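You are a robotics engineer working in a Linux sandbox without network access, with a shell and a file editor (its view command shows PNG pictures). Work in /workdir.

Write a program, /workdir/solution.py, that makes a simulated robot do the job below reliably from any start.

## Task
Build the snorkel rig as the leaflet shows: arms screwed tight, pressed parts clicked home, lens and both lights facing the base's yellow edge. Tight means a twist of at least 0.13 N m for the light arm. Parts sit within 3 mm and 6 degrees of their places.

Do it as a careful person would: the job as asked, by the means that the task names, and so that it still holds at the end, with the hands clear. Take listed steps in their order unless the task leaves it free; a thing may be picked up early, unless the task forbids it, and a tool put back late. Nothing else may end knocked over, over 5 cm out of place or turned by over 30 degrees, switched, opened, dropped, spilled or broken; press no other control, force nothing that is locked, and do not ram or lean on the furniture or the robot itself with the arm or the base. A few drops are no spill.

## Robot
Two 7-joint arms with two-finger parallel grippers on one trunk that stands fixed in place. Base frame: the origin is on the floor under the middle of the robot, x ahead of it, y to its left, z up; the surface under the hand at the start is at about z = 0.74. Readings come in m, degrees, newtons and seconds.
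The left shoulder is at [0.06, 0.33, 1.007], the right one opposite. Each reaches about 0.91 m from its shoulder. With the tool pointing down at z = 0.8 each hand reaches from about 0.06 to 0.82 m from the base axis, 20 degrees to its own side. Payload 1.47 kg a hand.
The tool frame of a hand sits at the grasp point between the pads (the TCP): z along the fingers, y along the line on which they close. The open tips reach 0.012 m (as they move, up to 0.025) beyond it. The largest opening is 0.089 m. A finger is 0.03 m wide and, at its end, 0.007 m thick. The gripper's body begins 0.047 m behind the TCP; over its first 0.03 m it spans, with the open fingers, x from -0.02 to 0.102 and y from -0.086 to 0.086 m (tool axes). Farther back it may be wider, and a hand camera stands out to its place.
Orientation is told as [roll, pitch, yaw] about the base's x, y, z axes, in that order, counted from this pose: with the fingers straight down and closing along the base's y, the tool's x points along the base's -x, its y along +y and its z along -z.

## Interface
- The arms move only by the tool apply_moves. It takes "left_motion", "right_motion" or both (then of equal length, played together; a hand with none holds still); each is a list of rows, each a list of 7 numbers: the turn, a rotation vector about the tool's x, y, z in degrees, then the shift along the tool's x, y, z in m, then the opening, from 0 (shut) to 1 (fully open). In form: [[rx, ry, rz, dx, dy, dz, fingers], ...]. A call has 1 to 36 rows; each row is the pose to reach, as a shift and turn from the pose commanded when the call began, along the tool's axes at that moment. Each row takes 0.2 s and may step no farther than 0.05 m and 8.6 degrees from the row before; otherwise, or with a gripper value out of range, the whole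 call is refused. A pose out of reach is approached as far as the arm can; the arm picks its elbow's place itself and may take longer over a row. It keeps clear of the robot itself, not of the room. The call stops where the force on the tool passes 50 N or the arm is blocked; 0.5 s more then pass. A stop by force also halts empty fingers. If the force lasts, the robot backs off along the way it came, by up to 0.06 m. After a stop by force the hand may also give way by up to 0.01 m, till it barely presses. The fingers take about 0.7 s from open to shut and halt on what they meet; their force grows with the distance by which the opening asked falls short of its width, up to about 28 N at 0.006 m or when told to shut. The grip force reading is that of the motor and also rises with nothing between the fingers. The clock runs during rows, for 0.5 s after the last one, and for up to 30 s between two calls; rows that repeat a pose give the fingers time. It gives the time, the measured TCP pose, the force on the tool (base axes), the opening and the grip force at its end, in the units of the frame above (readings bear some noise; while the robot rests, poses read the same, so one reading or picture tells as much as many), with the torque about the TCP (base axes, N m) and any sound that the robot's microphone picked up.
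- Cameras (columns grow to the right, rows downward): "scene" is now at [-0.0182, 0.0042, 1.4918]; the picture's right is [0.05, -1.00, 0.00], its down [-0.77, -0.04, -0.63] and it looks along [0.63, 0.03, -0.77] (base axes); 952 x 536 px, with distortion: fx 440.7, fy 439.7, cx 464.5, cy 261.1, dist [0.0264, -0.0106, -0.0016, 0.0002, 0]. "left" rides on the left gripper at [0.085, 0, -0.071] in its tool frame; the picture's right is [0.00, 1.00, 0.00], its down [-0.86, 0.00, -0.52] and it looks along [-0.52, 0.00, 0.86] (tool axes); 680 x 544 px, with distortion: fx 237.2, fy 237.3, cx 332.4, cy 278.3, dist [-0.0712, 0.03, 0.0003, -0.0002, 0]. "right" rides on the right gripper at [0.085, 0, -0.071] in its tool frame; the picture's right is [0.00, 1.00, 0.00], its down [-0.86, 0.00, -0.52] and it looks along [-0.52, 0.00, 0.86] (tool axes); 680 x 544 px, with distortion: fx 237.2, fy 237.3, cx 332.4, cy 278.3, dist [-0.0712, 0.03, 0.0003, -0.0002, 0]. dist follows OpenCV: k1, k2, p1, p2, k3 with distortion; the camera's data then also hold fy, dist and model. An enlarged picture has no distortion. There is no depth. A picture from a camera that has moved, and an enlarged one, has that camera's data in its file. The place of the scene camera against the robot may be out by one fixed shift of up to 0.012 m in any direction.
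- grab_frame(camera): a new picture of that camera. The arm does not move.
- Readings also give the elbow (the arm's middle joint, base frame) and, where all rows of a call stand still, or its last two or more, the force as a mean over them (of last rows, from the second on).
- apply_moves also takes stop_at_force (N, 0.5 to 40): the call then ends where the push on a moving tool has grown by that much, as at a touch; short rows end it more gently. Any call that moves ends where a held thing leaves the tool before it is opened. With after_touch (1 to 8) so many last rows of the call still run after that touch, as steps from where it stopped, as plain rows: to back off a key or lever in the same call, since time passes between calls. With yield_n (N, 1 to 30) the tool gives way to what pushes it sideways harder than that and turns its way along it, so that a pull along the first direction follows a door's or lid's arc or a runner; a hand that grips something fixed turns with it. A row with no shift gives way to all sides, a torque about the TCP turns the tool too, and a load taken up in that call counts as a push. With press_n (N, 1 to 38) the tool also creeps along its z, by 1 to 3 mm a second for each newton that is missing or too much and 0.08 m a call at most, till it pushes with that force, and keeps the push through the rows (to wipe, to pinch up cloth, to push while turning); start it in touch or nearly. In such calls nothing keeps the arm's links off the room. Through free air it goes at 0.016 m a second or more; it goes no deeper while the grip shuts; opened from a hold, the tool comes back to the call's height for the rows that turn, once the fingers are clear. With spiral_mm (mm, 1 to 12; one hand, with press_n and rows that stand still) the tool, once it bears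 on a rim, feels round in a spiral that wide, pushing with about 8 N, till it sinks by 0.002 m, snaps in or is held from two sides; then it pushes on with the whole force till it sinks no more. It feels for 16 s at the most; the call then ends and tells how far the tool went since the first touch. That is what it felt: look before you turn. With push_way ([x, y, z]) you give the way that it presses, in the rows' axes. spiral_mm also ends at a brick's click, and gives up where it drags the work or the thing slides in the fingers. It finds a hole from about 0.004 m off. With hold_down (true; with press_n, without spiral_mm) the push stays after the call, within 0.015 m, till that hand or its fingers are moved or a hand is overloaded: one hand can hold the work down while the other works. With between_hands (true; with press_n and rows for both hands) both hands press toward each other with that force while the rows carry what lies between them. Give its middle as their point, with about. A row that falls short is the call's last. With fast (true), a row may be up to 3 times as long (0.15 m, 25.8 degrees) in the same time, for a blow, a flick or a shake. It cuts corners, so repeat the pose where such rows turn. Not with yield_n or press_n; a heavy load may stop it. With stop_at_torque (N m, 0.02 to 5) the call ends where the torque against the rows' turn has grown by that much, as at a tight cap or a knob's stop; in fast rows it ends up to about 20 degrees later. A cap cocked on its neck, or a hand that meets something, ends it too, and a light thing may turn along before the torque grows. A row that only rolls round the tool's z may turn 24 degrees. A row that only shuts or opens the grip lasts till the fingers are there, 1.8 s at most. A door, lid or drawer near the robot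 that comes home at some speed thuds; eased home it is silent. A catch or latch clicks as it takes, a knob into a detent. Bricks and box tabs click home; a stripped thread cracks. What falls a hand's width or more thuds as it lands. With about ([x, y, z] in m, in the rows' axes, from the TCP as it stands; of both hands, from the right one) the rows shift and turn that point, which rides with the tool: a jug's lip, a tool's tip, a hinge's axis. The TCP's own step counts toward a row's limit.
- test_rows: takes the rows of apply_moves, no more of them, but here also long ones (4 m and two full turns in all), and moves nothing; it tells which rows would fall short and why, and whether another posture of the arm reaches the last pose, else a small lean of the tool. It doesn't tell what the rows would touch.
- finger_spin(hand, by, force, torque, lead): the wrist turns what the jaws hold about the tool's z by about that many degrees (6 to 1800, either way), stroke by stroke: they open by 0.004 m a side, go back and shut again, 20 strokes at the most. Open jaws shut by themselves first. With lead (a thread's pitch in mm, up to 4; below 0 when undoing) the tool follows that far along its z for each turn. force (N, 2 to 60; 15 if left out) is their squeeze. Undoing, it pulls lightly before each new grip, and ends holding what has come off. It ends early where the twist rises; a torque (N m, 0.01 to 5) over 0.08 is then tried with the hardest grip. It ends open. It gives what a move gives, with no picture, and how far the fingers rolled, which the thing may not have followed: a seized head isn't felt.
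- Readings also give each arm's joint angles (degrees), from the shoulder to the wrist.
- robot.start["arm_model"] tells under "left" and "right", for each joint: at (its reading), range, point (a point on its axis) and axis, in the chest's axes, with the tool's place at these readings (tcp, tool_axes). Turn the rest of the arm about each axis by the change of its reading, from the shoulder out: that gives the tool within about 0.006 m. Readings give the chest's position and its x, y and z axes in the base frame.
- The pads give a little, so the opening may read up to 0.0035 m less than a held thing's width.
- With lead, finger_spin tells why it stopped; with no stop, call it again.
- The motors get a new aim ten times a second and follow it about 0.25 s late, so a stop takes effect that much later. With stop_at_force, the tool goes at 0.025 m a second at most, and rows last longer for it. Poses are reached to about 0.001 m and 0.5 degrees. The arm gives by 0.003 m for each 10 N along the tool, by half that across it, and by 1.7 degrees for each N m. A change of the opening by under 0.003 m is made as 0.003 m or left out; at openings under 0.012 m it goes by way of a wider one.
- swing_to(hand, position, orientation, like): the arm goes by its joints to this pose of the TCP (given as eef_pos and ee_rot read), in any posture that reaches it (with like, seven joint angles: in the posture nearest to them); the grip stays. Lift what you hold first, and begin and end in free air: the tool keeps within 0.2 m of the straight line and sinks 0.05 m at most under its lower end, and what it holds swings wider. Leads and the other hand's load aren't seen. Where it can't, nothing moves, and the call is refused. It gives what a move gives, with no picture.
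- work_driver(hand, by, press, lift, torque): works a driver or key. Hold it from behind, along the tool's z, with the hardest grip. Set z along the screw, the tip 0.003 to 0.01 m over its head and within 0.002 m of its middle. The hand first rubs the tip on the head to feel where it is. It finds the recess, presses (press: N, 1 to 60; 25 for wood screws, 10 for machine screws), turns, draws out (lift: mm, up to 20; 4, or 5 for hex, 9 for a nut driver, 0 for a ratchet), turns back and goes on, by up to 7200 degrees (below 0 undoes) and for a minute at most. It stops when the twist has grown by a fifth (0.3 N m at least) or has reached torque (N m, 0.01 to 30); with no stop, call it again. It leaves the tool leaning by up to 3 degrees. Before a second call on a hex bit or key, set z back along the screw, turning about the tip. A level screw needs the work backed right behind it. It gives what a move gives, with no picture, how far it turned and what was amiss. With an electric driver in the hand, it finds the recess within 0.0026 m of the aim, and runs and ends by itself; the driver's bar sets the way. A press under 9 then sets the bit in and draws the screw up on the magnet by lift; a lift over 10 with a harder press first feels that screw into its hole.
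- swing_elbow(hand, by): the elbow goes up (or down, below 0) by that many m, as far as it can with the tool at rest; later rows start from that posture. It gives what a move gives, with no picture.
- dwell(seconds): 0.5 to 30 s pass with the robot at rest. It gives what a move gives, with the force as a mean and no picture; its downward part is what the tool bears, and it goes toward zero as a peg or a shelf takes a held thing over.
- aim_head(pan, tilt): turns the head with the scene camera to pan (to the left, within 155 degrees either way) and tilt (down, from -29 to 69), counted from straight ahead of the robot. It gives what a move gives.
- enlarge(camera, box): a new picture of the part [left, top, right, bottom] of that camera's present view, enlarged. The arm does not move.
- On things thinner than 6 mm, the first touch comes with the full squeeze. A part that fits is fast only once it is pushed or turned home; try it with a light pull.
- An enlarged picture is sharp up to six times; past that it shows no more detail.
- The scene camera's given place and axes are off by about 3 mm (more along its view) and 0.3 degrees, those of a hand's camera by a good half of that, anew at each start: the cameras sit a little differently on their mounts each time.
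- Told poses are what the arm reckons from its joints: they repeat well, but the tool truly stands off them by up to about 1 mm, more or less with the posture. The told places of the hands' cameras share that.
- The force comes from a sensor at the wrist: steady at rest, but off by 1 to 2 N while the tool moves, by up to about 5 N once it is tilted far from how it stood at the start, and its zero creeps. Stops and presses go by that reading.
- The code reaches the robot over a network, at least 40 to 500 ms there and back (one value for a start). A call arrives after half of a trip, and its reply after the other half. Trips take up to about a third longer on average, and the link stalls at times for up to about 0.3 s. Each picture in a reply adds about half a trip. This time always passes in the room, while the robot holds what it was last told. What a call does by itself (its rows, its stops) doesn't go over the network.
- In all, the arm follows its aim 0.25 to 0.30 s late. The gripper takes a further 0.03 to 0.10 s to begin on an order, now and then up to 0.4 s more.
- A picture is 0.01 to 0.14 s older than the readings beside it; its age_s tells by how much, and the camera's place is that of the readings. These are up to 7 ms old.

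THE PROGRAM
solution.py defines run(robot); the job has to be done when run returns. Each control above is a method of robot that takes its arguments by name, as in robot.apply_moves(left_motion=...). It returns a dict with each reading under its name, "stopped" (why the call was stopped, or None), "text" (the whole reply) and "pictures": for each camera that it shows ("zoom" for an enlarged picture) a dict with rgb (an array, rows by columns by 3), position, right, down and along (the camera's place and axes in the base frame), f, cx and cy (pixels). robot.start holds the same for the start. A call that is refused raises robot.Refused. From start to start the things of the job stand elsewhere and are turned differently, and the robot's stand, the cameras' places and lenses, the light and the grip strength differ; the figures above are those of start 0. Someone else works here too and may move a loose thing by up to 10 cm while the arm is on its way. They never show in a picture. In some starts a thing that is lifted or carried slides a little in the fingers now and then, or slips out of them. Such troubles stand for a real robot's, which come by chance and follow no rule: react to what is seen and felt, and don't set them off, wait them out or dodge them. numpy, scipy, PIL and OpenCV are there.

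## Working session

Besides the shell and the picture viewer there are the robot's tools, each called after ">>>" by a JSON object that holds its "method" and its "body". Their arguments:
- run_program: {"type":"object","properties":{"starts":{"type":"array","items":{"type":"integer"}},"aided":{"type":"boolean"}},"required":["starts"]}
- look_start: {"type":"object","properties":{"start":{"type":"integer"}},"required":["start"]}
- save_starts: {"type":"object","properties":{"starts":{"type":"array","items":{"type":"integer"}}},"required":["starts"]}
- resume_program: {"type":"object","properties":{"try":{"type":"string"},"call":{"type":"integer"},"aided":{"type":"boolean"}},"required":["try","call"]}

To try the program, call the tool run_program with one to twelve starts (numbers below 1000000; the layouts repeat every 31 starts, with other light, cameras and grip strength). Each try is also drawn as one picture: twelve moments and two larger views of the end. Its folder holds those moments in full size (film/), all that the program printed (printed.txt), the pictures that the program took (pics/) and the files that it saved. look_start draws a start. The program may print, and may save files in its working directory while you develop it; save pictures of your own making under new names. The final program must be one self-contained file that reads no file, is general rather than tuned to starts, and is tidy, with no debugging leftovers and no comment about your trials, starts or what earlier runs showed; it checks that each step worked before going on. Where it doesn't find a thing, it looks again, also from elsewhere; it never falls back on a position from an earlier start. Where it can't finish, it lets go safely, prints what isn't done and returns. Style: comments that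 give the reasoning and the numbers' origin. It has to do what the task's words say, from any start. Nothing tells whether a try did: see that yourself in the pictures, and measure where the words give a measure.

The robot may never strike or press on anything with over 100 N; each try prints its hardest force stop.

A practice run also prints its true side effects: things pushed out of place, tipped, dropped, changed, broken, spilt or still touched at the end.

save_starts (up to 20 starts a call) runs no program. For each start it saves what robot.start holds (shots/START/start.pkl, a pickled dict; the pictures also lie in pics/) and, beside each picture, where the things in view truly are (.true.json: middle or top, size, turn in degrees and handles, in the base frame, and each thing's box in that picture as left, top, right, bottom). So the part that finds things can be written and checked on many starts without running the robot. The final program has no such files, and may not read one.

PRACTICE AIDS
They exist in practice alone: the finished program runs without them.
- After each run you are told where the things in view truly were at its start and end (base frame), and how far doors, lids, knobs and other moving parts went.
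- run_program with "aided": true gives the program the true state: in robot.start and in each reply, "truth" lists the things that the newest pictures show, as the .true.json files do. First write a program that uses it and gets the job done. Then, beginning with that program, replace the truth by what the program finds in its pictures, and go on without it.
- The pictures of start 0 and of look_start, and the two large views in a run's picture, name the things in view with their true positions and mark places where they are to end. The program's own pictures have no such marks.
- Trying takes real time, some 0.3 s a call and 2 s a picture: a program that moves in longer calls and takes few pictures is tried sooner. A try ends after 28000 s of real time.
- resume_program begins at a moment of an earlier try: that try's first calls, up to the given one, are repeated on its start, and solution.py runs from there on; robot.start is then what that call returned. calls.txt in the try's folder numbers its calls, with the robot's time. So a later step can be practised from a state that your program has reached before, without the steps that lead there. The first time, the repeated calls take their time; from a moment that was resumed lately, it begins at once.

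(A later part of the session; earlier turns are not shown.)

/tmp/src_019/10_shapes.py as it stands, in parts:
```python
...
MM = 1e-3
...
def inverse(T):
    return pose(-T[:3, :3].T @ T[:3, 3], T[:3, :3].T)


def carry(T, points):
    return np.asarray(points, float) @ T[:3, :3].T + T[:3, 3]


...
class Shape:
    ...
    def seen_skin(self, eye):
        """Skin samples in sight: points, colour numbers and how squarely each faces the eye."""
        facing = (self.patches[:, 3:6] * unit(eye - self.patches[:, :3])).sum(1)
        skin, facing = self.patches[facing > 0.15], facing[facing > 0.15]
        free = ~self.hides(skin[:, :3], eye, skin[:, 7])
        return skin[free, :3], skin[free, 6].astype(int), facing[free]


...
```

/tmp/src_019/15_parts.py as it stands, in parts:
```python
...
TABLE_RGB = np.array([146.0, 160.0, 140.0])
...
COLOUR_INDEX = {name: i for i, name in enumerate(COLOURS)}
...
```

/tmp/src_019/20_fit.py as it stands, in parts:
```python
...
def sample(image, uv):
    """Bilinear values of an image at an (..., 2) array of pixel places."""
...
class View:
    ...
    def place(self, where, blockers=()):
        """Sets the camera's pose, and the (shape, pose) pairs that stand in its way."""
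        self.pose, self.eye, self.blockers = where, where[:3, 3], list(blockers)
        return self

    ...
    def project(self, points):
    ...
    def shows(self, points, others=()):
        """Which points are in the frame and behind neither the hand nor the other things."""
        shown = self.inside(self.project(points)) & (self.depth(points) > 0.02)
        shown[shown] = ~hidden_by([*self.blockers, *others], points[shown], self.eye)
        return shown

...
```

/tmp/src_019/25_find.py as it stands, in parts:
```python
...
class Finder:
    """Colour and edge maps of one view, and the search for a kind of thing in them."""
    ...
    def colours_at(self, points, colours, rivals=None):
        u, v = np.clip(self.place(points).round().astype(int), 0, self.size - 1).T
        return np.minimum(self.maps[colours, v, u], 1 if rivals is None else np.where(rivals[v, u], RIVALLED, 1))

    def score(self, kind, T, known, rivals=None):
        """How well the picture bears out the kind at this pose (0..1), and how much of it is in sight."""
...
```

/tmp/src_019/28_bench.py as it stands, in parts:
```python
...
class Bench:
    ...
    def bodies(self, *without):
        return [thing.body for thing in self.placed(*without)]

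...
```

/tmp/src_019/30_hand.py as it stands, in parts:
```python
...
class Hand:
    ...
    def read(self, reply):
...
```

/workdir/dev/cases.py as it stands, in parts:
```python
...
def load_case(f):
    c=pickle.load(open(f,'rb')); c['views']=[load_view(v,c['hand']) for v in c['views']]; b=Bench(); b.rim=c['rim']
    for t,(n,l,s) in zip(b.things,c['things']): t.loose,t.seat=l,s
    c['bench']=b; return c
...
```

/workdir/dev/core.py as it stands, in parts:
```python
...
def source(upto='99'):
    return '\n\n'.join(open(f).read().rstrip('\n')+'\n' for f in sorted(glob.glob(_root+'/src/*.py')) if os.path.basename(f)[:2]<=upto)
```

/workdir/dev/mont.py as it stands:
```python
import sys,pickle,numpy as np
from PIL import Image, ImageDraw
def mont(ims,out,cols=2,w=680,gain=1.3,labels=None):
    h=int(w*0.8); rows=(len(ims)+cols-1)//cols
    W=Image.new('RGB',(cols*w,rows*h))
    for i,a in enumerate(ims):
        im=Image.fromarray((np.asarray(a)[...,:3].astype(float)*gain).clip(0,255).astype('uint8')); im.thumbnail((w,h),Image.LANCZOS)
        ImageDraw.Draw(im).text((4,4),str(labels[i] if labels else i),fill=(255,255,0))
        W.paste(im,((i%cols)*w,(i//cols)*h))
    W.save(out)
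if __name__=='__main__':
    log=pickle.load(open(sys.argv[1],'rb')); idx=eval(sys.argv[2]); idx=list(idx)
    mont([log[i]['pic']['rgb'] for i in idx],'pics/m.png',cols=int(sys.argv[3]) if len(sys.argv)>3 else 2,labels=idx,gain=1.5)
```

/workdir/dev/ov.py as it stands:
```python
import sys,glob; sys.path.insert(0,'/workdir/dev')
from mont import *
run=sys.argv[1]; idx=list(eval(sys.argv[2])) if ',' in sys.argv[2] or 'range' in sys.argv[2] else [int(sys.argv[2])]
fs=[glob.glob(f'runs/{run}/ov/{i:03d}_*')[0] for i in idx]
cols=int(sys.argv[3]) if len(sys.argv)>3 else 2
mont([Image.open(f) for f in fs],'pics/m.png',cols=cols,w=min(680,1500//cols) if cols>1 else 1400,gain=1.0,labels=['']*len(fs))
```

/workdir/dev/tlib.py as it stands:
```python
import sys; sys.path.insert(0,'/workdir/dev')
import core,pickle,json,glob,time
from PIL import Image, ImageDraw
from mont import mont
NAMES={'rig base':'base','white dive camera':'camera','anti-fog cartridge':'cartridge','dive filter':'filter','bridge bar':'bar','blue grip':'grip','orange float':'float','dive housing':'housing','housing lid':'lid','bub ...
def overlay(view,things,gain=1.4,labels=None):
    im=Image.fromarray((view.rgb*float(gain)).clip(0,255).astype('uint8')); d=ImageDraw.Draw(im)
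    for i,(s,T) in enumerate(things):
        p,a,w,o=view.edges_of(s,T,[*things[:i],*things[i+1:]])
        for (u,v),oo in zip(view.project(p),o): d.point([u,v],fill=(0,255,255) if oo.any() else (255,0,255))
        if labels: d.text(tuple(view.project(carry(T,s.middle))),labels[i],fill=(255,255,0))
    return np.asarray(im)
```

```bash
cd /workdir && W=200 dev/lg 019_start2 | grep -n "SEEK\|camera" | head -5; python3 dev/ov.py 019_start2 20,21,22,23,24,26 3
```

```text
5:22c14 SEEK far 28s rest:0.64 camera:0.61 housing:0.61 #1
19:102c41 SEEK far 7s housing:0.72 [542.2 -17 776 ]y-159.5l97.1 err[-2.4 -8.1 0 ]y-5t9/97 #5
52:231c99 ===== camera [-8 0 14.8] cpu105
53:236c101 ROUTE camera 1.3s r50(1.8)d42w30 r40(1.0)d42w30 l40(1.0)d42w30 l50(1.4)d42w30 l0(0.7)d12w30 l0(0.8)d12w30
55:243c105 inspect camera r [669.6 -443.4 792.5]y-86.4l179.9 d[-1.8 2.9 -0.7]r[-0.7 5.8 -1.5] 0.85 n1 err[-1.7 -1.4 0.3]y180t0/180 #20
```

View /workdir/pics/m.png

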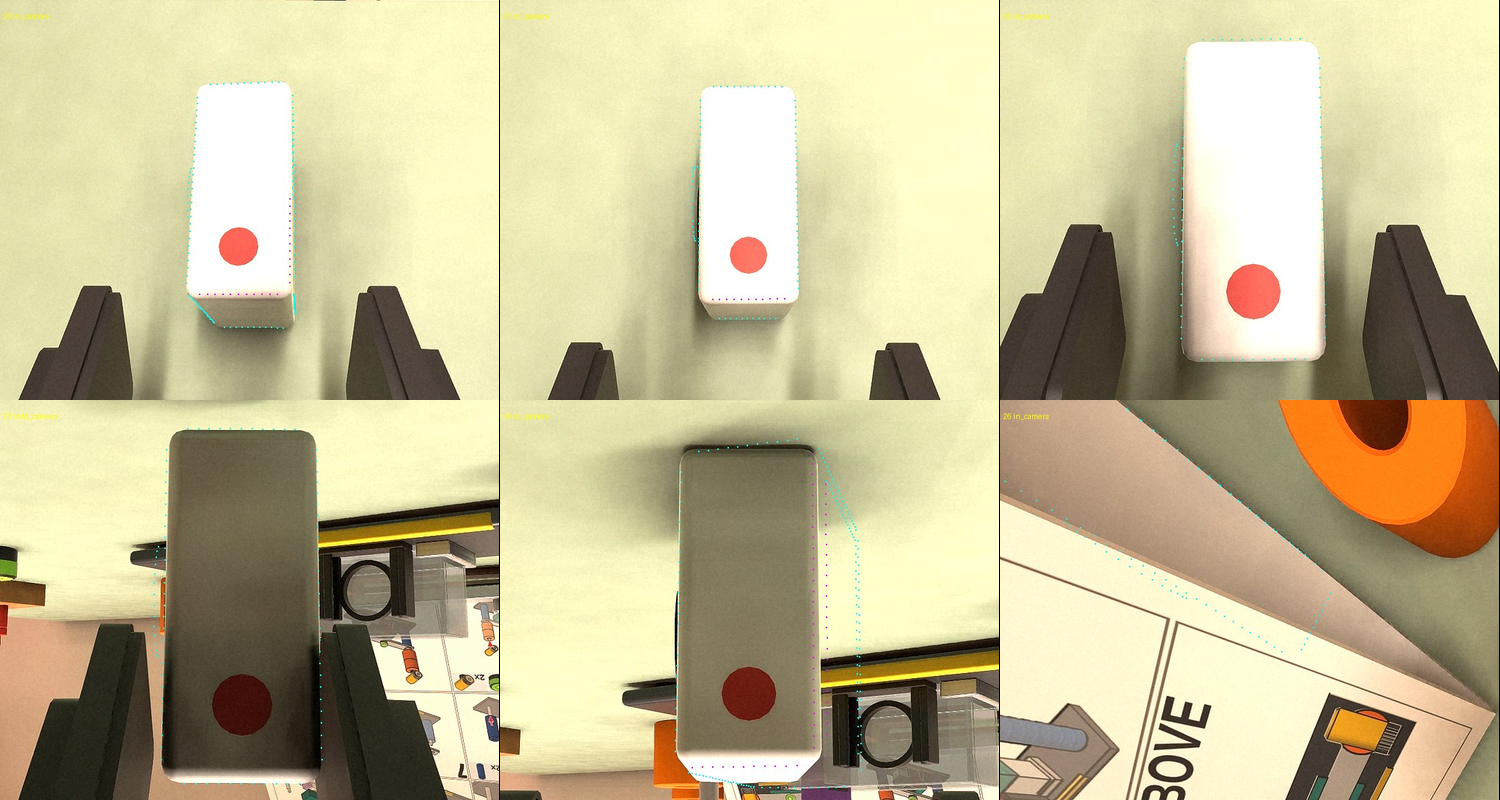

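```bash
cd /workdir && cat src/25_find.py
```

```text
# ----------------------------------------------------------------------------------------------
# Finding things in a picture
# ----------------------------------------------------------------------------------------------

TABLE_Z = 0.74
EDGE_WAYS = 8
RIVALLED = 0.35  # the most that a pixel counts for one thing where a known other would look the same


def soft_range(values, low, high, softness):
    return np.clip(np.minimum(values - low, high - values) / softness + 1, 0, 1)


def level_grid(x, y, step, z=TABLE_Z):
    return np.stack(np.meshgrid(np.arange(*x, step), np.arange(*y, step), [z], indexing="ij"), -1)[:, :, 0]


def table_colour(view):
    """The table's colour in this camera, from the brighter half of what lies in front of the robot."""
    points = level_grid((0.33, 0.75), (-0.45, 0.45), 0.01).reshape(-1, 3)
    rgb = sample(view.rgb, view.project(points[view.shows(points)])).astype(float)
    rgb = rgb[(rgb[:, 1] > 0.93 * rgb[:, 0]) & (rgb[:, 1] > 1.08 * rgb[:, 2]) & (rgb[:, 1] < 1.2 * rgb[:, 0])]
    return np.median(rgb[rgb[:, 1] >= np.median(rgb[:, 1])], axis=0)


class Finder:
    """Colour and edge maps of one view, and the search for a kind of thing in them."""

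    def __init__(self, view, table_rgb, centre, grain=2 * MM):
        """The maps are as coarse as grain at the centre; the edge fit then uses every pixel."""
        self.view = view
        self.scale = min(1.0, view.metres_per_pixel(centre) / grain)
        self.pixel = view.metres_per_pixel(centre) / self.scale
        rgb = cv2.resize(view.rgb, None, fx=self.scale, fy=self.scale, interpolation=cv2.INTER_AREA)
        rgb = cv2.GaussianBlur(rgb * (TABLE_RGB / table_rgb).astype(np.float32), (0, 0), 0.6)
        self.size = np.array(rgb.shape[1::-1])
        self.glare = soft_range((rgb * table_rgb / TABLE_RGB).min(2), 235, 255, 30).astype(np.float32)

        # The lamps differ in tint and light some places more, so the table's own look is followed from place to place.
        log = np.log(rgb + 6) - np.log(TABLE_RGB + 6).astype(np.float32)
        tint, drift = log - log[..., 1:2], np.zeros(3, np.float32)
        lit = soft_range(log[..., 1], -1.3, 0.45, 0.15)
        for tolerance in (0.09, 0.06, 0.05):
            weight = (lit * np.exp(-(np.linalg.norm(tint - drift, axis=2) / tolerance) ** 2))[..., None]
            box = (2 * int(0.1 / self.pixel) + 1,) * 2
            usual = cv2.blur(log * weight, box) / (cv2.blur(weight, box)[..., None] + 0.08)
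            drift = usual - usual[..., 1:2]
        self.table = lit * soft_range(np.linalg.norm(tint - drift, axis=2), 0, 0.045, 0.03)

        evened = rgb * np.exp(-drift - np.maximum(usual[..., 1:2], 0)) / 255
        hue, saturation, value = cv2.split(cv2.cvtColor(np.clip(evened, 0, 1), cv2.COLOR_RGB2HSV))
        maps = [soft_range(wrapped(hue - h), -spread, spread, 6) * soft_range(saturation, *s, 0.1)
                * soft_range(value, *v, 0.08) * (1 - self.table) for h, spread, s, v in COLOURS.values()]
        dx, dy = (cv2.Sobel(np.log(rgb + 20), cv2.CV_32F, *way) / 4 for way in ((1, 0), (0, 1)))
        strength = np.sqrt((dx * dx + dy * dy).sum(2)) + 1e-6
        clear = np.clip((strength - 0.06) / 0.15, 0, 1)
        for angle in np.arange(EDGE_WAYS) * np.pi / EDGE_WAYS:
            square = np.linalg.norm(dx * np.cos(angle) + dy * np.sin(angle), axis=2) / strength
            maps.append(cv2.GaussianBlur(clear * square ** 6, (0, 0), 0.8) * 1.2)
        self.maps = np.array(maps, np.float32)

    def place(self, points):
        return (self.view.project(points) + 0.5) * self.scale - 0.5

    def bare(self, points):
        """Which of these points of the table are seen as such."""
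        return (sample(self.table, self.place(points)) > 0.5) & self.view.inside(self.view.project(points))

    def outline(self, things):
        """The pixels that these (shape, pose) pairs cover."""
        mask = np.zeros(self.size[::-1], np.uint8)
        for shape, T in things:
            points = carry(T, shape.rims[:, :3])
            ahead = self.view.depth(points) > 0.02
            uv = np.clip(self.place(points), -3000, 3000).round().astype(np.int32)
            for n in np.unique(shape.rims[ahead, 14]):
                cv2.fillConvexPoly(mask, cv2.convexHull(uv[ahead & (shape.rims[:, 14] == n)]), 1)
        return mask > 0

    def rivals(self, kind, known):
        """The pixels of known things that could be taken for this kind."""
        index, grey = COLOUR_INDEX[kind.colour], COLOURS[kind.colour][1] == 180
        alike = [(shape, T) for shape, T in known if index in shape.colours or shape.top > 0.2
                 or grey and COLOUR_INDEX["wood"] not in shape.colours]
        return self.outline([*alike, *self.view.blockers])

    def table_top(self, rim):
        """The pixels of the table top, short of its rim by some 8 mm."""
        mask = np.zeros(self.size[::-1], np.uint8)
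        border = np.vstack([np.linspace(a, b, 40) for a, b in zip(rim, np.roll(rim, 1, 0))])
        border = np.clip(self.place(np.c_[border, np.full(len(border), TABLE_Z)]), -3000, 3000)
        cv2.fillConvexPoly(mask, cv2.convexHull(border.astype(np.int32)), 1)
        return cv2.erode(mask, np.ones((9, 9))) > 0

    def strays(self, known, rim):
        """For each patch on the table that no known thing explains, largest first, the room that it may fill."""
        explained = cv2.dilate(self.outline([*known, *self.view.blockers]).astype(np.uint8), np.ones((7, 7))) > 0
        odd = ((self.table < 0.5) & self.table_top(rim) & ~explained).astype(np.uint8)
        _, labels = cv2.connectedComponents(cv2.morphologyEx(odd, cv2.MORPH_OPEN, np.ones((5, 5))))
        grid = level_grid(*zip(rim.min(0), rim.max(0)), 6 * MM).reshape(-1, 3)

        def label(points):
            u, v = np.clip(self.place(points).round().astype(int), 0, self.size - 1).T
            return labels[v, u]
        feet = label(grid)
        columns = {n: np.vstack([grid[feet == n] + z * UP for z in np.arange(0, 0.09, 6 * MM)]) for n in set(feet) - {0}}
        return sorted((points[label(points) == n] for n, points in columns.items()), key=len, reverse=True)

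    def seeds(self, kind, rivals, rim):
        """Places on the table round which the kind's colour gathers, the likeliest first."""
        colour = self.maps[COLOUR_INDEX[kind.colour]] * self.table_top(rim) * cv2.erode(np.uint8(~rivals), np.ones((5, 5)))
        density = cv2.GaussianBlur(colour, (0, 0), min(0.3 * kind.shape.radius, 0.04) / self.pixel)
        v, u = np.nonzero((density == cv2.dilate(density, np.ones((15, 15)))) & (density > 0.04))
        uv = (np.c_[u, v][np.argsort(-density[v, u])] + 0.5) / self.scale - 0.5
        places = []
        for place in self.view.on_level(uv, TABLE_Z + kind.shape.middle[2]) if len(uv) else []:
            if all(np.linalg.norm(place - other) > 0.02 for other in places):
                places.append(place)
        return places

    def sweep(self, kind, poses, radius, rivals):
        """Slides each pose over the table by up to radius; gives (score, pose) of each one's best place."""
        maps = np.where(rivals, np.minimum(self.maps, RIVALLED), self.maps)
        step = max(1.5 * self.pixel, radius / 16)
        shifts = level_grid(*[(-step * (radius // step), radius + 1e-6)] * 2, step, 0).reshape(-1, 3)
        shifts = shifts[np.linalg.norm(shifts, axis=1) <= radius]
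        results = []
        for T in poses:
            eye = carry(inverse(T), self.view.eye)
            edge, along, weight, _ = kind.rough.seen_edges(eye)
            skin, colour, facing = kind.rough.seen_skin(eye)
            points = carry(T, np.vstack([skin, edge]))
            uv = self.place(points)
            tangent = self.place(carry(T, edge + along * MM)) - uv[len(skin):]
            way = np.round(np.arctan2(tangent[:, 0], -tangent[:, 1]) * EDGE_WAYS / np.pi).astype(int) % EDGE_WAYS
            layer = np.r_[colour, len(COLOURS) + way]
            weight = weight * np.linalg.norm(tangent, axis=1)
            share = np.r_[0.45 * facing / facing.sum(), 0.55 * weight / weight.sum()]
            # Over so short a slide each sample's place in the picture moves as good as linearly.
            moves = [(self.place(points + way * 0.01) - uv) / 0.01 for way in (X, Y)]
            u, v = (np.clip(uv[:, i] + shifts[:, :1] * moves[0][:, i] + shifts[:, 1:2] * moves[1][:, i] + 0.5,
                            0, self.size[i] - 1).astype(int) for i in (0, 1))
            score = maps[layer, v, u] @ share
            results.append((score.max(), shifted(T, shifts[score.argmax()])))
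        return results

    def colours_at(self, points, colours, rivals=None):
        u, v = np.clip(self.place(points).round().astype(int), 0, self.size - 1).T
        return np.minimum(self.maps[colours, v, u], 1 if rivals is None else np.where(rivals[v, u], RIVALLED, 1))

    def score(self, kind, T, known, rivals=None):
        """How well the picture bears out the kind at this pose (0..1), and how much of it is in sight."""
        skin, colour, facing = kind.rough.seen_skin(carry(inverse(T), self.view.eye))
        skin = carry(T, skin)
        shown = self.view.shows(skin, known)
        points, along, weight, out = self.view.edges_of(kind.shape, T, known)
        if not shown.any() or len(points) < 6:
            return 0.0, 0.0
        # Each colour counts by the root of its area, since the small patches tell a part's front from its back.
        area = np.bincount(colour[shown], facing[shown])[colour[shown]]
        # A lamp's glare on a glossy face speaks neither for nor against its colour.
        right = np.maximum(self.colours_at(skin[shown], colour[shown], rivals), sample(self.glare, self.place(skin[shown])) / 2)
        filled = np.average(right, weights=facing[shown] / np.sqrt(area))
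        tolerance = max(0.8 * MM, 1.5 * self.view.metres_per_pixel(points[0]))
        _, miss, clear = self.view.measure(points, along, 1.5 * tolerance)
        met = np.average((clear > 0) * np.exp(-(miss / tolerance) ** 2), weights=weight)
        # A wrong guess inside a larger patch gives itself away by the colour that runs on past its outline.
        beyond = (points + 2.5 * self.pixel * out)[out.any(1)]
        free = self.view.shows(beyond + 0.2 * unit(beyond - self.view.eye), [(kind.shape, T), *known])
        spill = self.colours_at(beyond[free], COLOUR_INDEX[kind.colour]).sum() / max(len(beyond), 1)
        return np.sqrt(met * filled) * (1 - spill), facing[shown].sum() / facing.sum()

    def rating(self, kind, T, known, rivals=None):
        """The score, marked down where less than half of the thing is in sight."""
        score, in_sight = self.score(kind, T, known, rivals)
        return score * min(1.0, in_sight / 0.5)

    def search(self, kind, poses, radius, rivals):
        """The three best poses near these that differ by 20 degrees or more."""
        picks = []
        for _, T in sorted(self.sweep(kind, poses, radius, rivals), key=first, reverse=True):
            if len(picks) < 3 and all(angle_between(T, other) > 20 for other in picks):
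                picks.append(T)
        return picks
```

```bash
cd /workdir && cat dev/cases.py dev/t_pin.py; python3 - <<'EOF'
from PIL import Image
import glob
a=Image.open(glob.glob('/workdir/runs/019_start2/ov/025*')[0]); print(a.size)
w,h=a.size
b=Image.open('/workdir/runs/019_start2/film.png'); print(b.size)
m=Image.new('RGB',(1500,1000))
m.paste(a.crop((int(w*.25),0,int(w*.8),int(h*.45))).resize((1000,int(1000*h*.45/(w*.55)))),(0,0))
m.paste(b.crop((0,int(b.size[1]*.6),b.size[0],b.size[1])).resize((1500,int(1500*b.size[1]*.4/b.size[0]))),(0,470))
m.save('/workdir/pics/m.png')
EOF
```

```text
exec(open('/workdir/dev/tlib.py').read()); exec(core.source('40'))
np.set_printoptions(suppress=True,linewidth=200,precision=2)
def load_view(d,hand=None):
    P=d['pose']; v=View(dict(rgb=cv2.imdecode(d['png'],1),position=P[:3,3],right=P[:3,0],down=P[:3,1],along=P[:3,2],f=d['f'],cx=d['c'][0],cy=d['c'][1]))
    if hand: v.blockers=[(finger_shape(round(hand['opening']/MM)),hand['aim'])]
    return v
def load_case(f):
    c=pickle.load(open(f,'rb')); c['views']=[load_view(v,c['hand']) for v in c['views']]; b=Bench(); b.rim=c['rim']
    for t,(n,l,s) in zip(b.things,c['things']): t.loose,t.seat=l,s
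    c['bench']=b; return c
def truth_of(c,name,near):
    ts=[t for t in c['truth'] if NAMES.get(t['name'])==name]
    t=min(ts,key=lambda t:np.linalg.norm(np.array(t['centre'])-near)) if ts else None
    return t if t and np.linalg.norm(np.array(t['centre'])-near)<.03 else None
exec(open('/workdir/dev/cases.py').read().replace("source('40')","source('28')"))
for run_ in sys.argv[1:]:
    prev=None
    for f_ in sorted(glob.glob(f'runs/{run_}/cases/*_in_*.pkl')):
        c=load_case(f_); b=c['bench']; t=b.things[c['index']]; v=c['views'][0]; n=int(f_.split('/')[-1][:3])
        second=prev and prev[0]==c['index'] and prev[1]==n-1
        t.lay(prev[2] if second else c['before'],prev[3] if second else [])
        t0=time.time(); r=b.pin_down(Finder(v,c['hand']['rgb'],t.middle,1.2*MM),t,.008 if second else .025); prev=(c['index'],n,t.pose,t.views)
        tr=truth_of(c,t.kind.name,t.middle); h=carry(t.pose,t.kind.shape.hull); m=(h.min(0)+h.max(0))/2 if t.kind.name=='light' else t.middle
        d=offset_from(t.pose,t.kind.nearest_alike(c['T'],t.pose),t.middle)
        if r<.7 or np.linalg.norm(d[3:])>1e-3 or np.linalg.norm(d[:3])>.03 or time.time()-t0>4:
            print(f_[5:],f'{time.time()-t0:.1f}s r{r:.2f} n{len(t.views)} vs old',(d[3:]*1e3).round(1),np.degrees(d[:3]).round(),'err',tr and (((m-tr['centre'])*1e3).round(1),tr['tilt'],round(lean_of(t.pose))),flush=True)
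(1794, 1016)
(1280, 1000)
```

View /workdir/pics/m.png

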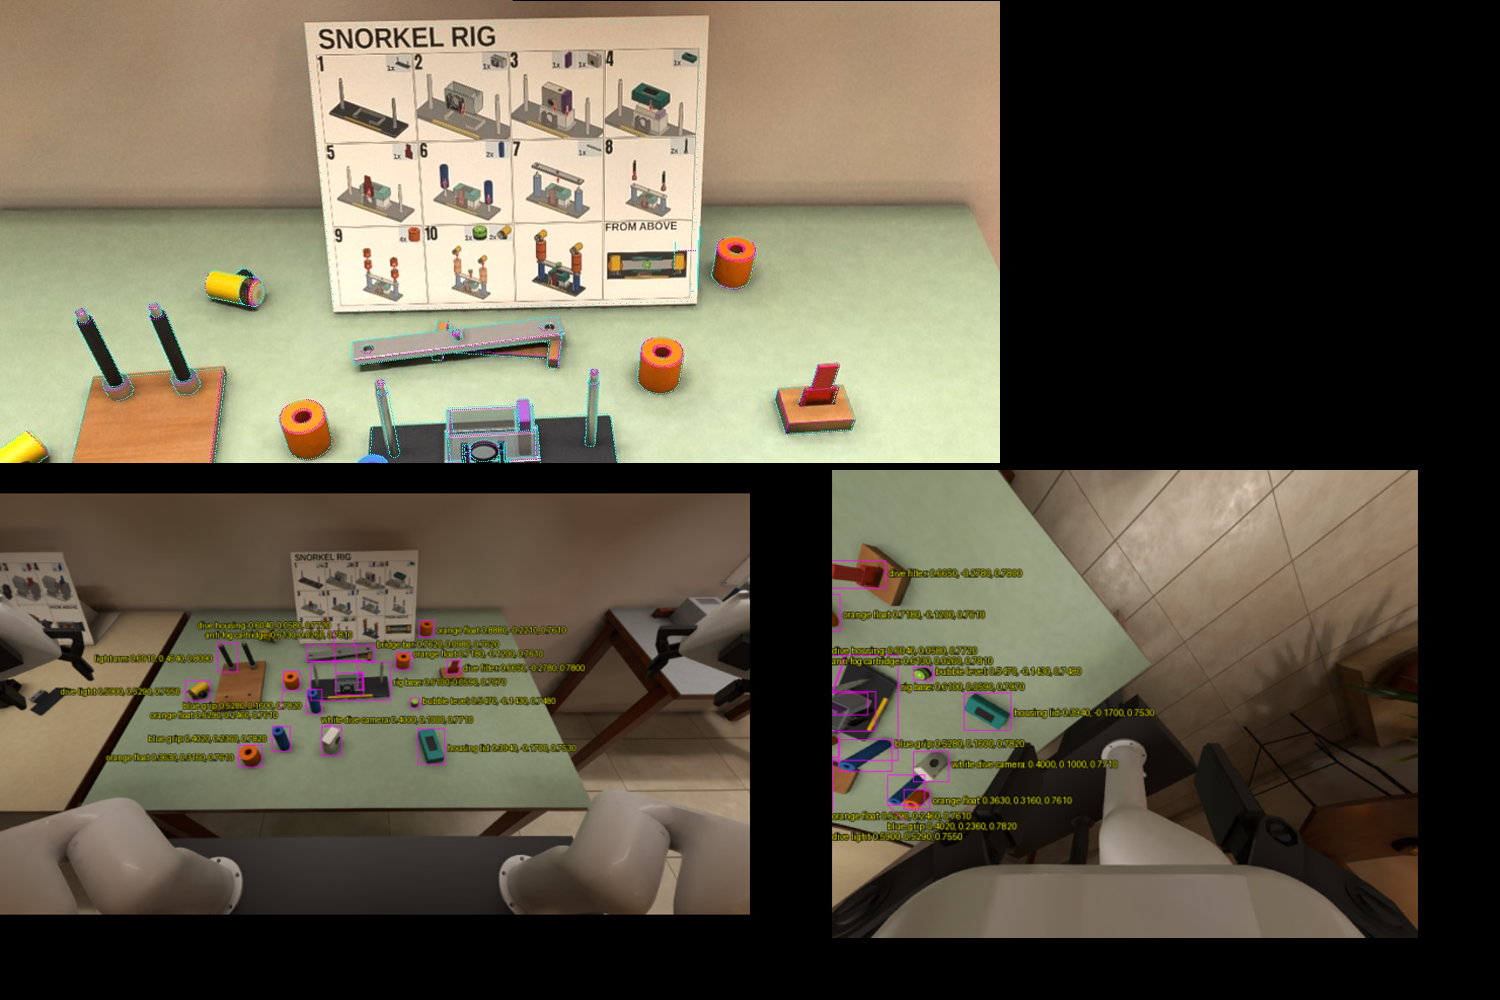

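```bash
cd /workdir && cat > dev/t_white.py <<'EOF'
exec(open('/workdir/dev/cases.py').read().replace("source('40')","source('28')"))
fs=[f for a in sys.argv[1:] for f in sorted(glob.glob(a))]
for f_ in fs:
    c=load_case(f_); b=c['bench']; h=c['hand']; v=c['views'][0]
    if 'hold' in f_: t=b.things[h['held']]; T=h['aim']@h['hold']
    else: t=b.things[c['index']]; T=c['T']
    k=t.kind; F=Finder(v,h['rgb'],carry(T,k.shape.middle),1.2*MM); others=b.bodies(t)
    skin,col,fac=k.rough.seen_skin(carry(inverse(T),v.eye)); skin=carry(T,skin); sh=v.shows(skin,others)&(col==COLOUR_INDEX[k.colour])
    if not sh.any(): continue
    rgb=sample(v.rgb,v.project(skin[sh]))*TABLE_RGB/h['rgb']; m=F.colours_at(skin[sh],col[sh]); tb=sample(F.table,F.place(skin[sh]))
    bad=m<.5; hsv=cv2.cvtColor(np.float32(rgb/255)[None],cv2.COLOR_RGB2HSV)[0]
    print(f_[5:],f'sc{F.score(k,T,others)[0]:.2f} col{m.mean():.2f} table{tb.mean():.2f}', bad.mean()>.15 and np.percentile(hsv[bad],[15,50,85],axis=0).T.round(2).tolist())
EOF
python3 dev/t_white.py 'runs/019_start[29]/cases/*_camera.pkl' 'runs/018_start*/cases/*_[hv]*_camera.pkl' | sed 's/\.0*[0-9]\{6,\}//g; s/\([0-9]\.[0-9][0-9]\)[0-9]*/\1/g' | cut -c1-170; sed -n 1,200p src/10_shapes.py | sed -n '/^class Shape/,$p'
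```

```text
019_start2/cases/020_in_camera.pkl sc0.86 col0.71 table0.17 [[64.92, 69.77, 74.61], [0.12, 0.14, 0.15], [0.3, 0.32, 0.34]]
019_start2/cases/021_in_camera.pkl sc0.82 col0.96 table0.00 False
019_start2/cases/022_in_camera.pkl sc0.90 col0.96 table0.00 False
019_start2/cases/023_hold_camera.pkl sc0.00 col0.00 table0.12 [[43.26, 54.77, 68.58], [0.16, 0.18, 0.21], [0.14, 0.21, 0.25]]
019_start2/cases/024_in_camera.pkl sc0.35 col0.15 table0.50 [[58.09, 73.47, 99.29], [0.13, 0.16, 0.21], [0.26, 0.3, 0.41]]
019_start2/cases/026_in_camera.pkl sc0.74 col1.00 table0.00 False
019_start9/cases/028_in_camera.pkl sc0.95 col0.89 table0.06 False
019_start9/cases/029_in_camera.pkl sc0.76 col0.46 table0.08 [[25.85, 53.34, 67.57], [0.11, 0.14, 0.17], [0.24, 0.27, 0.31]]
019_start9/cases/031_in_camera.pkl sc0.85 col0.60 table0.28 [[72.35, 76.72, 82.2], [0.16, 0.17, 0.24], [0.24, 0.47, 0.51]]
019_start9/cases/032_in_camera.pkl sc0.86 col0.82 table0.11 [[54.35, 70.43, 84.41], [0.12, 0.16, 0.21], [0.24, 0.34, 0.6]]
019_start9/cases/033_in_camera.pkl sc0.95 col0.95 table0.04 False
019_start9/cases/034_in_camera.pkl sc0.82 col0.65 table0.04 [[24.42, 34.15, 65.35], [0.11, 0.15, 0.18], [0.26, 0.3, 0.32]]
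019_start9/cases/035_hold_camera.pkl sc0.75 col0.56 table0.02 [[27.27, 31.35, 36.36], [0.19, 0.34, 0.45], [0.1, 0.15, 0.27]]
class Shape:
    """A rigid thing made of boxes and turned pieces (sizes given in mm, kept in m).

    It holds what the rest needs of it: solids (what hides things and what a hand may hit), edge
    samples (to fit its pose in a picture) and coloured skin samples (to find and recognise it).
    """

    def __init__(self, build, step):
        self.step = step
        self.solids, self.rims, self.barrels, self.patches = [], [], [], []
        build(self)

        def stacked(rows, width, lengths):
            table = np.vstack(rows).astype(float) if rows else np.zeros((0, width))
            table[:, lengths] *= MM
            return table
        self.solids = stacked(self.solids, 7, [0, 1, 2, 3, 4, 5])
        self.rims = stacked(self.rims, 15, [0, 1, 2, 12])
        self.barrels = stacked(self.barrels, 9, [0, 1, 2, 6])
        self.patches = stacked(self.patches, 8, [0, 1, 2])
        self.colours = set(self.patches[:, 6])
        self.hull = np.vstack([self.rims[:, :3] + self.rims[:, 12:13] * self.rims[:, i:i + 3] for i in (6, 9)])
        low, high = self.hull.min(0), self.hull.max(0)
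        self.middle, self.top = (low + high) / 2, high[2]
        self.radius = np.linalg.norm(self.hull - self.middle, axis=1).max()

    def _rim(self, points, along, side1, side2, bevel, weight):
        n = len(points)
        self.rims.append(np.c_[points, np.broadcast_to(along, (n, 3)), np.broadcast_to(side1, (n, 3)),
                               np.broadcast_to(side2, (n, 3)), np.tile([bevel, weight, len(self.solids)], (n, 1))])

    def _patch(self, points, normals, colour):
        if colour:
            n = len(points)
            self.patches.append(np.c_[points, np.broadcast_to(normals, (n, 3)),
                                      np.tile([COLOUR_INDEX[colour], len(self.solids)], (n, 1))])

    def box(self, x, y, z, colour=None, bevel=0.0, weight=1.0):
        low, high = np.sort(np.array([x, y, z], float), axis=1).T
        middle, half, axes = (low + high) / 2, (high - low) / 2, np.eye(3)
        for i in range(3):
            j, k = (i + 1) % 3, (i + 2) % 3
            run = spaced(-half[i] + bevel, half[i] - bevel, self.step)[:, None] * axes[i]
            for sj, sk in itertools.product((-1, 1), repeat=2):
                corner = middle + sj * (half[j] - bevel) * axes[j] + sk * (half[k] - bevel) * axes[k]
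                self._rim(corner + run, axes[i], sj * axes[j], sk * axes[k], bevel, weight)
            a, b = np.meshgrid(spaced(-half[j], half[j], 2 * self.step), spaced(-half[k], half[k], 2 * self.step))
            for s in (-1, 1):
                self._patch(middle + s * half[i] * axes[i] + a.reshape(-1, 1) * axes[j] + b.reshape(-1, 1) * axes[k],
                            s * axes[i], colour)
        self.solids.append([*middle, *half, -1])
        return self

    def turned(self, profile, colour=None, at=(0, 0, 0), axis=2, weight=1.0):
        """profile: (radius, height) corners from the bottom's middle, up the outside, to the top's middle."""
        profile, at, axes = np.array(profile, float), np.array(at, float), np.eye(3)
        w, u, v = axes[axis], axes[(axis + 1) % 3], axes[(axis + 2) % 3]
        edge = np.diff(profile, axis=0)
        normal = unit(np.c_[edge[:, 1], -edge[:, 0]])

        def spokes(radius, step):
            angle = spaced(0, 2 * np.pi, min(step / max(radius, 1e-6), np.pi / 6))[:, None]
            return np.cos(angle) * u + np.sin(angle) * v

        for i in range(1, len(profile) - 1):
            out = spokes(profile[i, 0], self.step)
            self._rim(at + profile[i, 0] * out + profile[i, 1] * w, np.cross(w, out),
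                      normal[i - 1, 0] * out + normal[i - 1, 1] * w, normal[i, 0] * out + normal[i, 1] * w, 0.0, weight)
        for i, (start, way) in enumerate(zip(profile, edge)):
            if normal[i, 0] > 0.999:
                run = spaced(start[1], start[1] + way[1], self.step)[:, None]
                self.barrels.append(np.c_[at + run * w, np.tile([*w, start[0], weight, len(self.solids)], (len(run), 1))])
            if normal[i, 0] > -0.5:
                for t in spaced(0, 1, 2 * self.step / np.linalg.norm(way)):
                    radius, height = start + t * way
                    out = spokes(radius, 2 * self.step)
                    self._patch(at + radius * out + height * w, normal[i, 0] * out + normal[i, 1] * w, colour)
        low, high, radius = profile[:, 1].min(), profile[:, 1].max(), profile[:, 0].max()
        self.solids.append([*(at + w * (low + high) / 2), *(radius * (u + v) + w * (high - low) / 2), axis])
        return self

    def rod(self, radius, z, colour=None, at=(0, 0, 0), axis=2, chamfer=0.0, weight=1.0):
        top = [(radius, z[1] - chamfer), (radius - chamfer, z[1])] if chamfer else [(radius, z[1])]
        return self.turned([(0, z[0]), (radius, z[0]), *top, (0, z[1])], colour, at, axis, weight)

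    def hides(self, points, eye, owners=None):
        """Which of the points lie behind one of the solids (their own left out) as seen from eye."""
        ray = eye - points
        hidden = np.zeros(len(points), bool)
        ray = np.where(np.abs(ray) < 1e-9, 1e-9, ray)
        for n, solid in enumerate(self.solids):
            start, half, axis = points - solid[:3], solid[3:6] - 0.15 * MM, int(solid[6])
            a, b = (-half - start) / ray, (half - start) / ray
            enter, leave = np.minimum(a, b).max(1), np.maximum(a, b).min(1)
            if axis >= 0:
                flat = [i for i in range(3) if i != axis]
                s, r = start[:, flat], ray[:, flat]
                rr, sr = (r * r).sum(1), (s * r).sum(1)
                square = sr * sr - rr * ((s * s).sum(1) - half[flat[0]] ** 2)
                root = np.sqrt(np.maximum(square, 0))
                enter, leave = np.maximum(enter, (-sr - root) / rr), np.minimum(leave, (-sr + root) / rr)
            hit = (leave > np.maximum(enter, 0)) & (enter < 1)
            hidden |= hit if owners is None else hit & (owners != n)
        return hidden

    def gap(self, points):
        """Distance from each point to the nearest solid; below 0 inside."""
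        best = np.full(len(points), np.inf)
        for solid in self.solids:
            d, axis = np.abs(points - solid[:3]), int(solid[6])
            if axis >= 0:
                i, j = (axis + 1) % 3, (axis + 2) % 3
                d = np.c_[np.hypot(d[:, i], d[:, j]) - solid[3 + i], d[:, axis] - solid[3 + axis]]
            else:
                d = d - solid[3:6]
            best = np.minimum(best, np.linalg.norm(np.maximum(d, 0), axis=1) + np.minimum(d.max(1), 0))
        return best

    def edges(self, eye):
        """Edge samples that face the eye: points, tangents, weights, outward ways (0 at creases), owners."""
        core, along, side1, side2 = (self.rims[:, i:i + 3] for i in (0, 3, 6, 9))
        bevel, weight, owner = self.rims[:, 12:].T
        sight = unit(eye - core)
        front1, front2 = (side1 * sight).sum(1) > 0.03, (side2 * sight).sum(1) > 0.03
        between = unit(side1 + side2)
        across = unit(np.cross(along, sight))
        across *= np.sign((across * between).sum(1))[:, None]
        crease = front1 & front2
        points = core + bevel[:, None] * np.where(crease[:, None], between, across)Traceback (most recent call last):
  File "/workdir/dev/t_white.py", line 6, in <module>
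    else: t=b.things[c['index']]; T=c['T']
                     ~^^^^^^^^^
KeyError: 'index'
```

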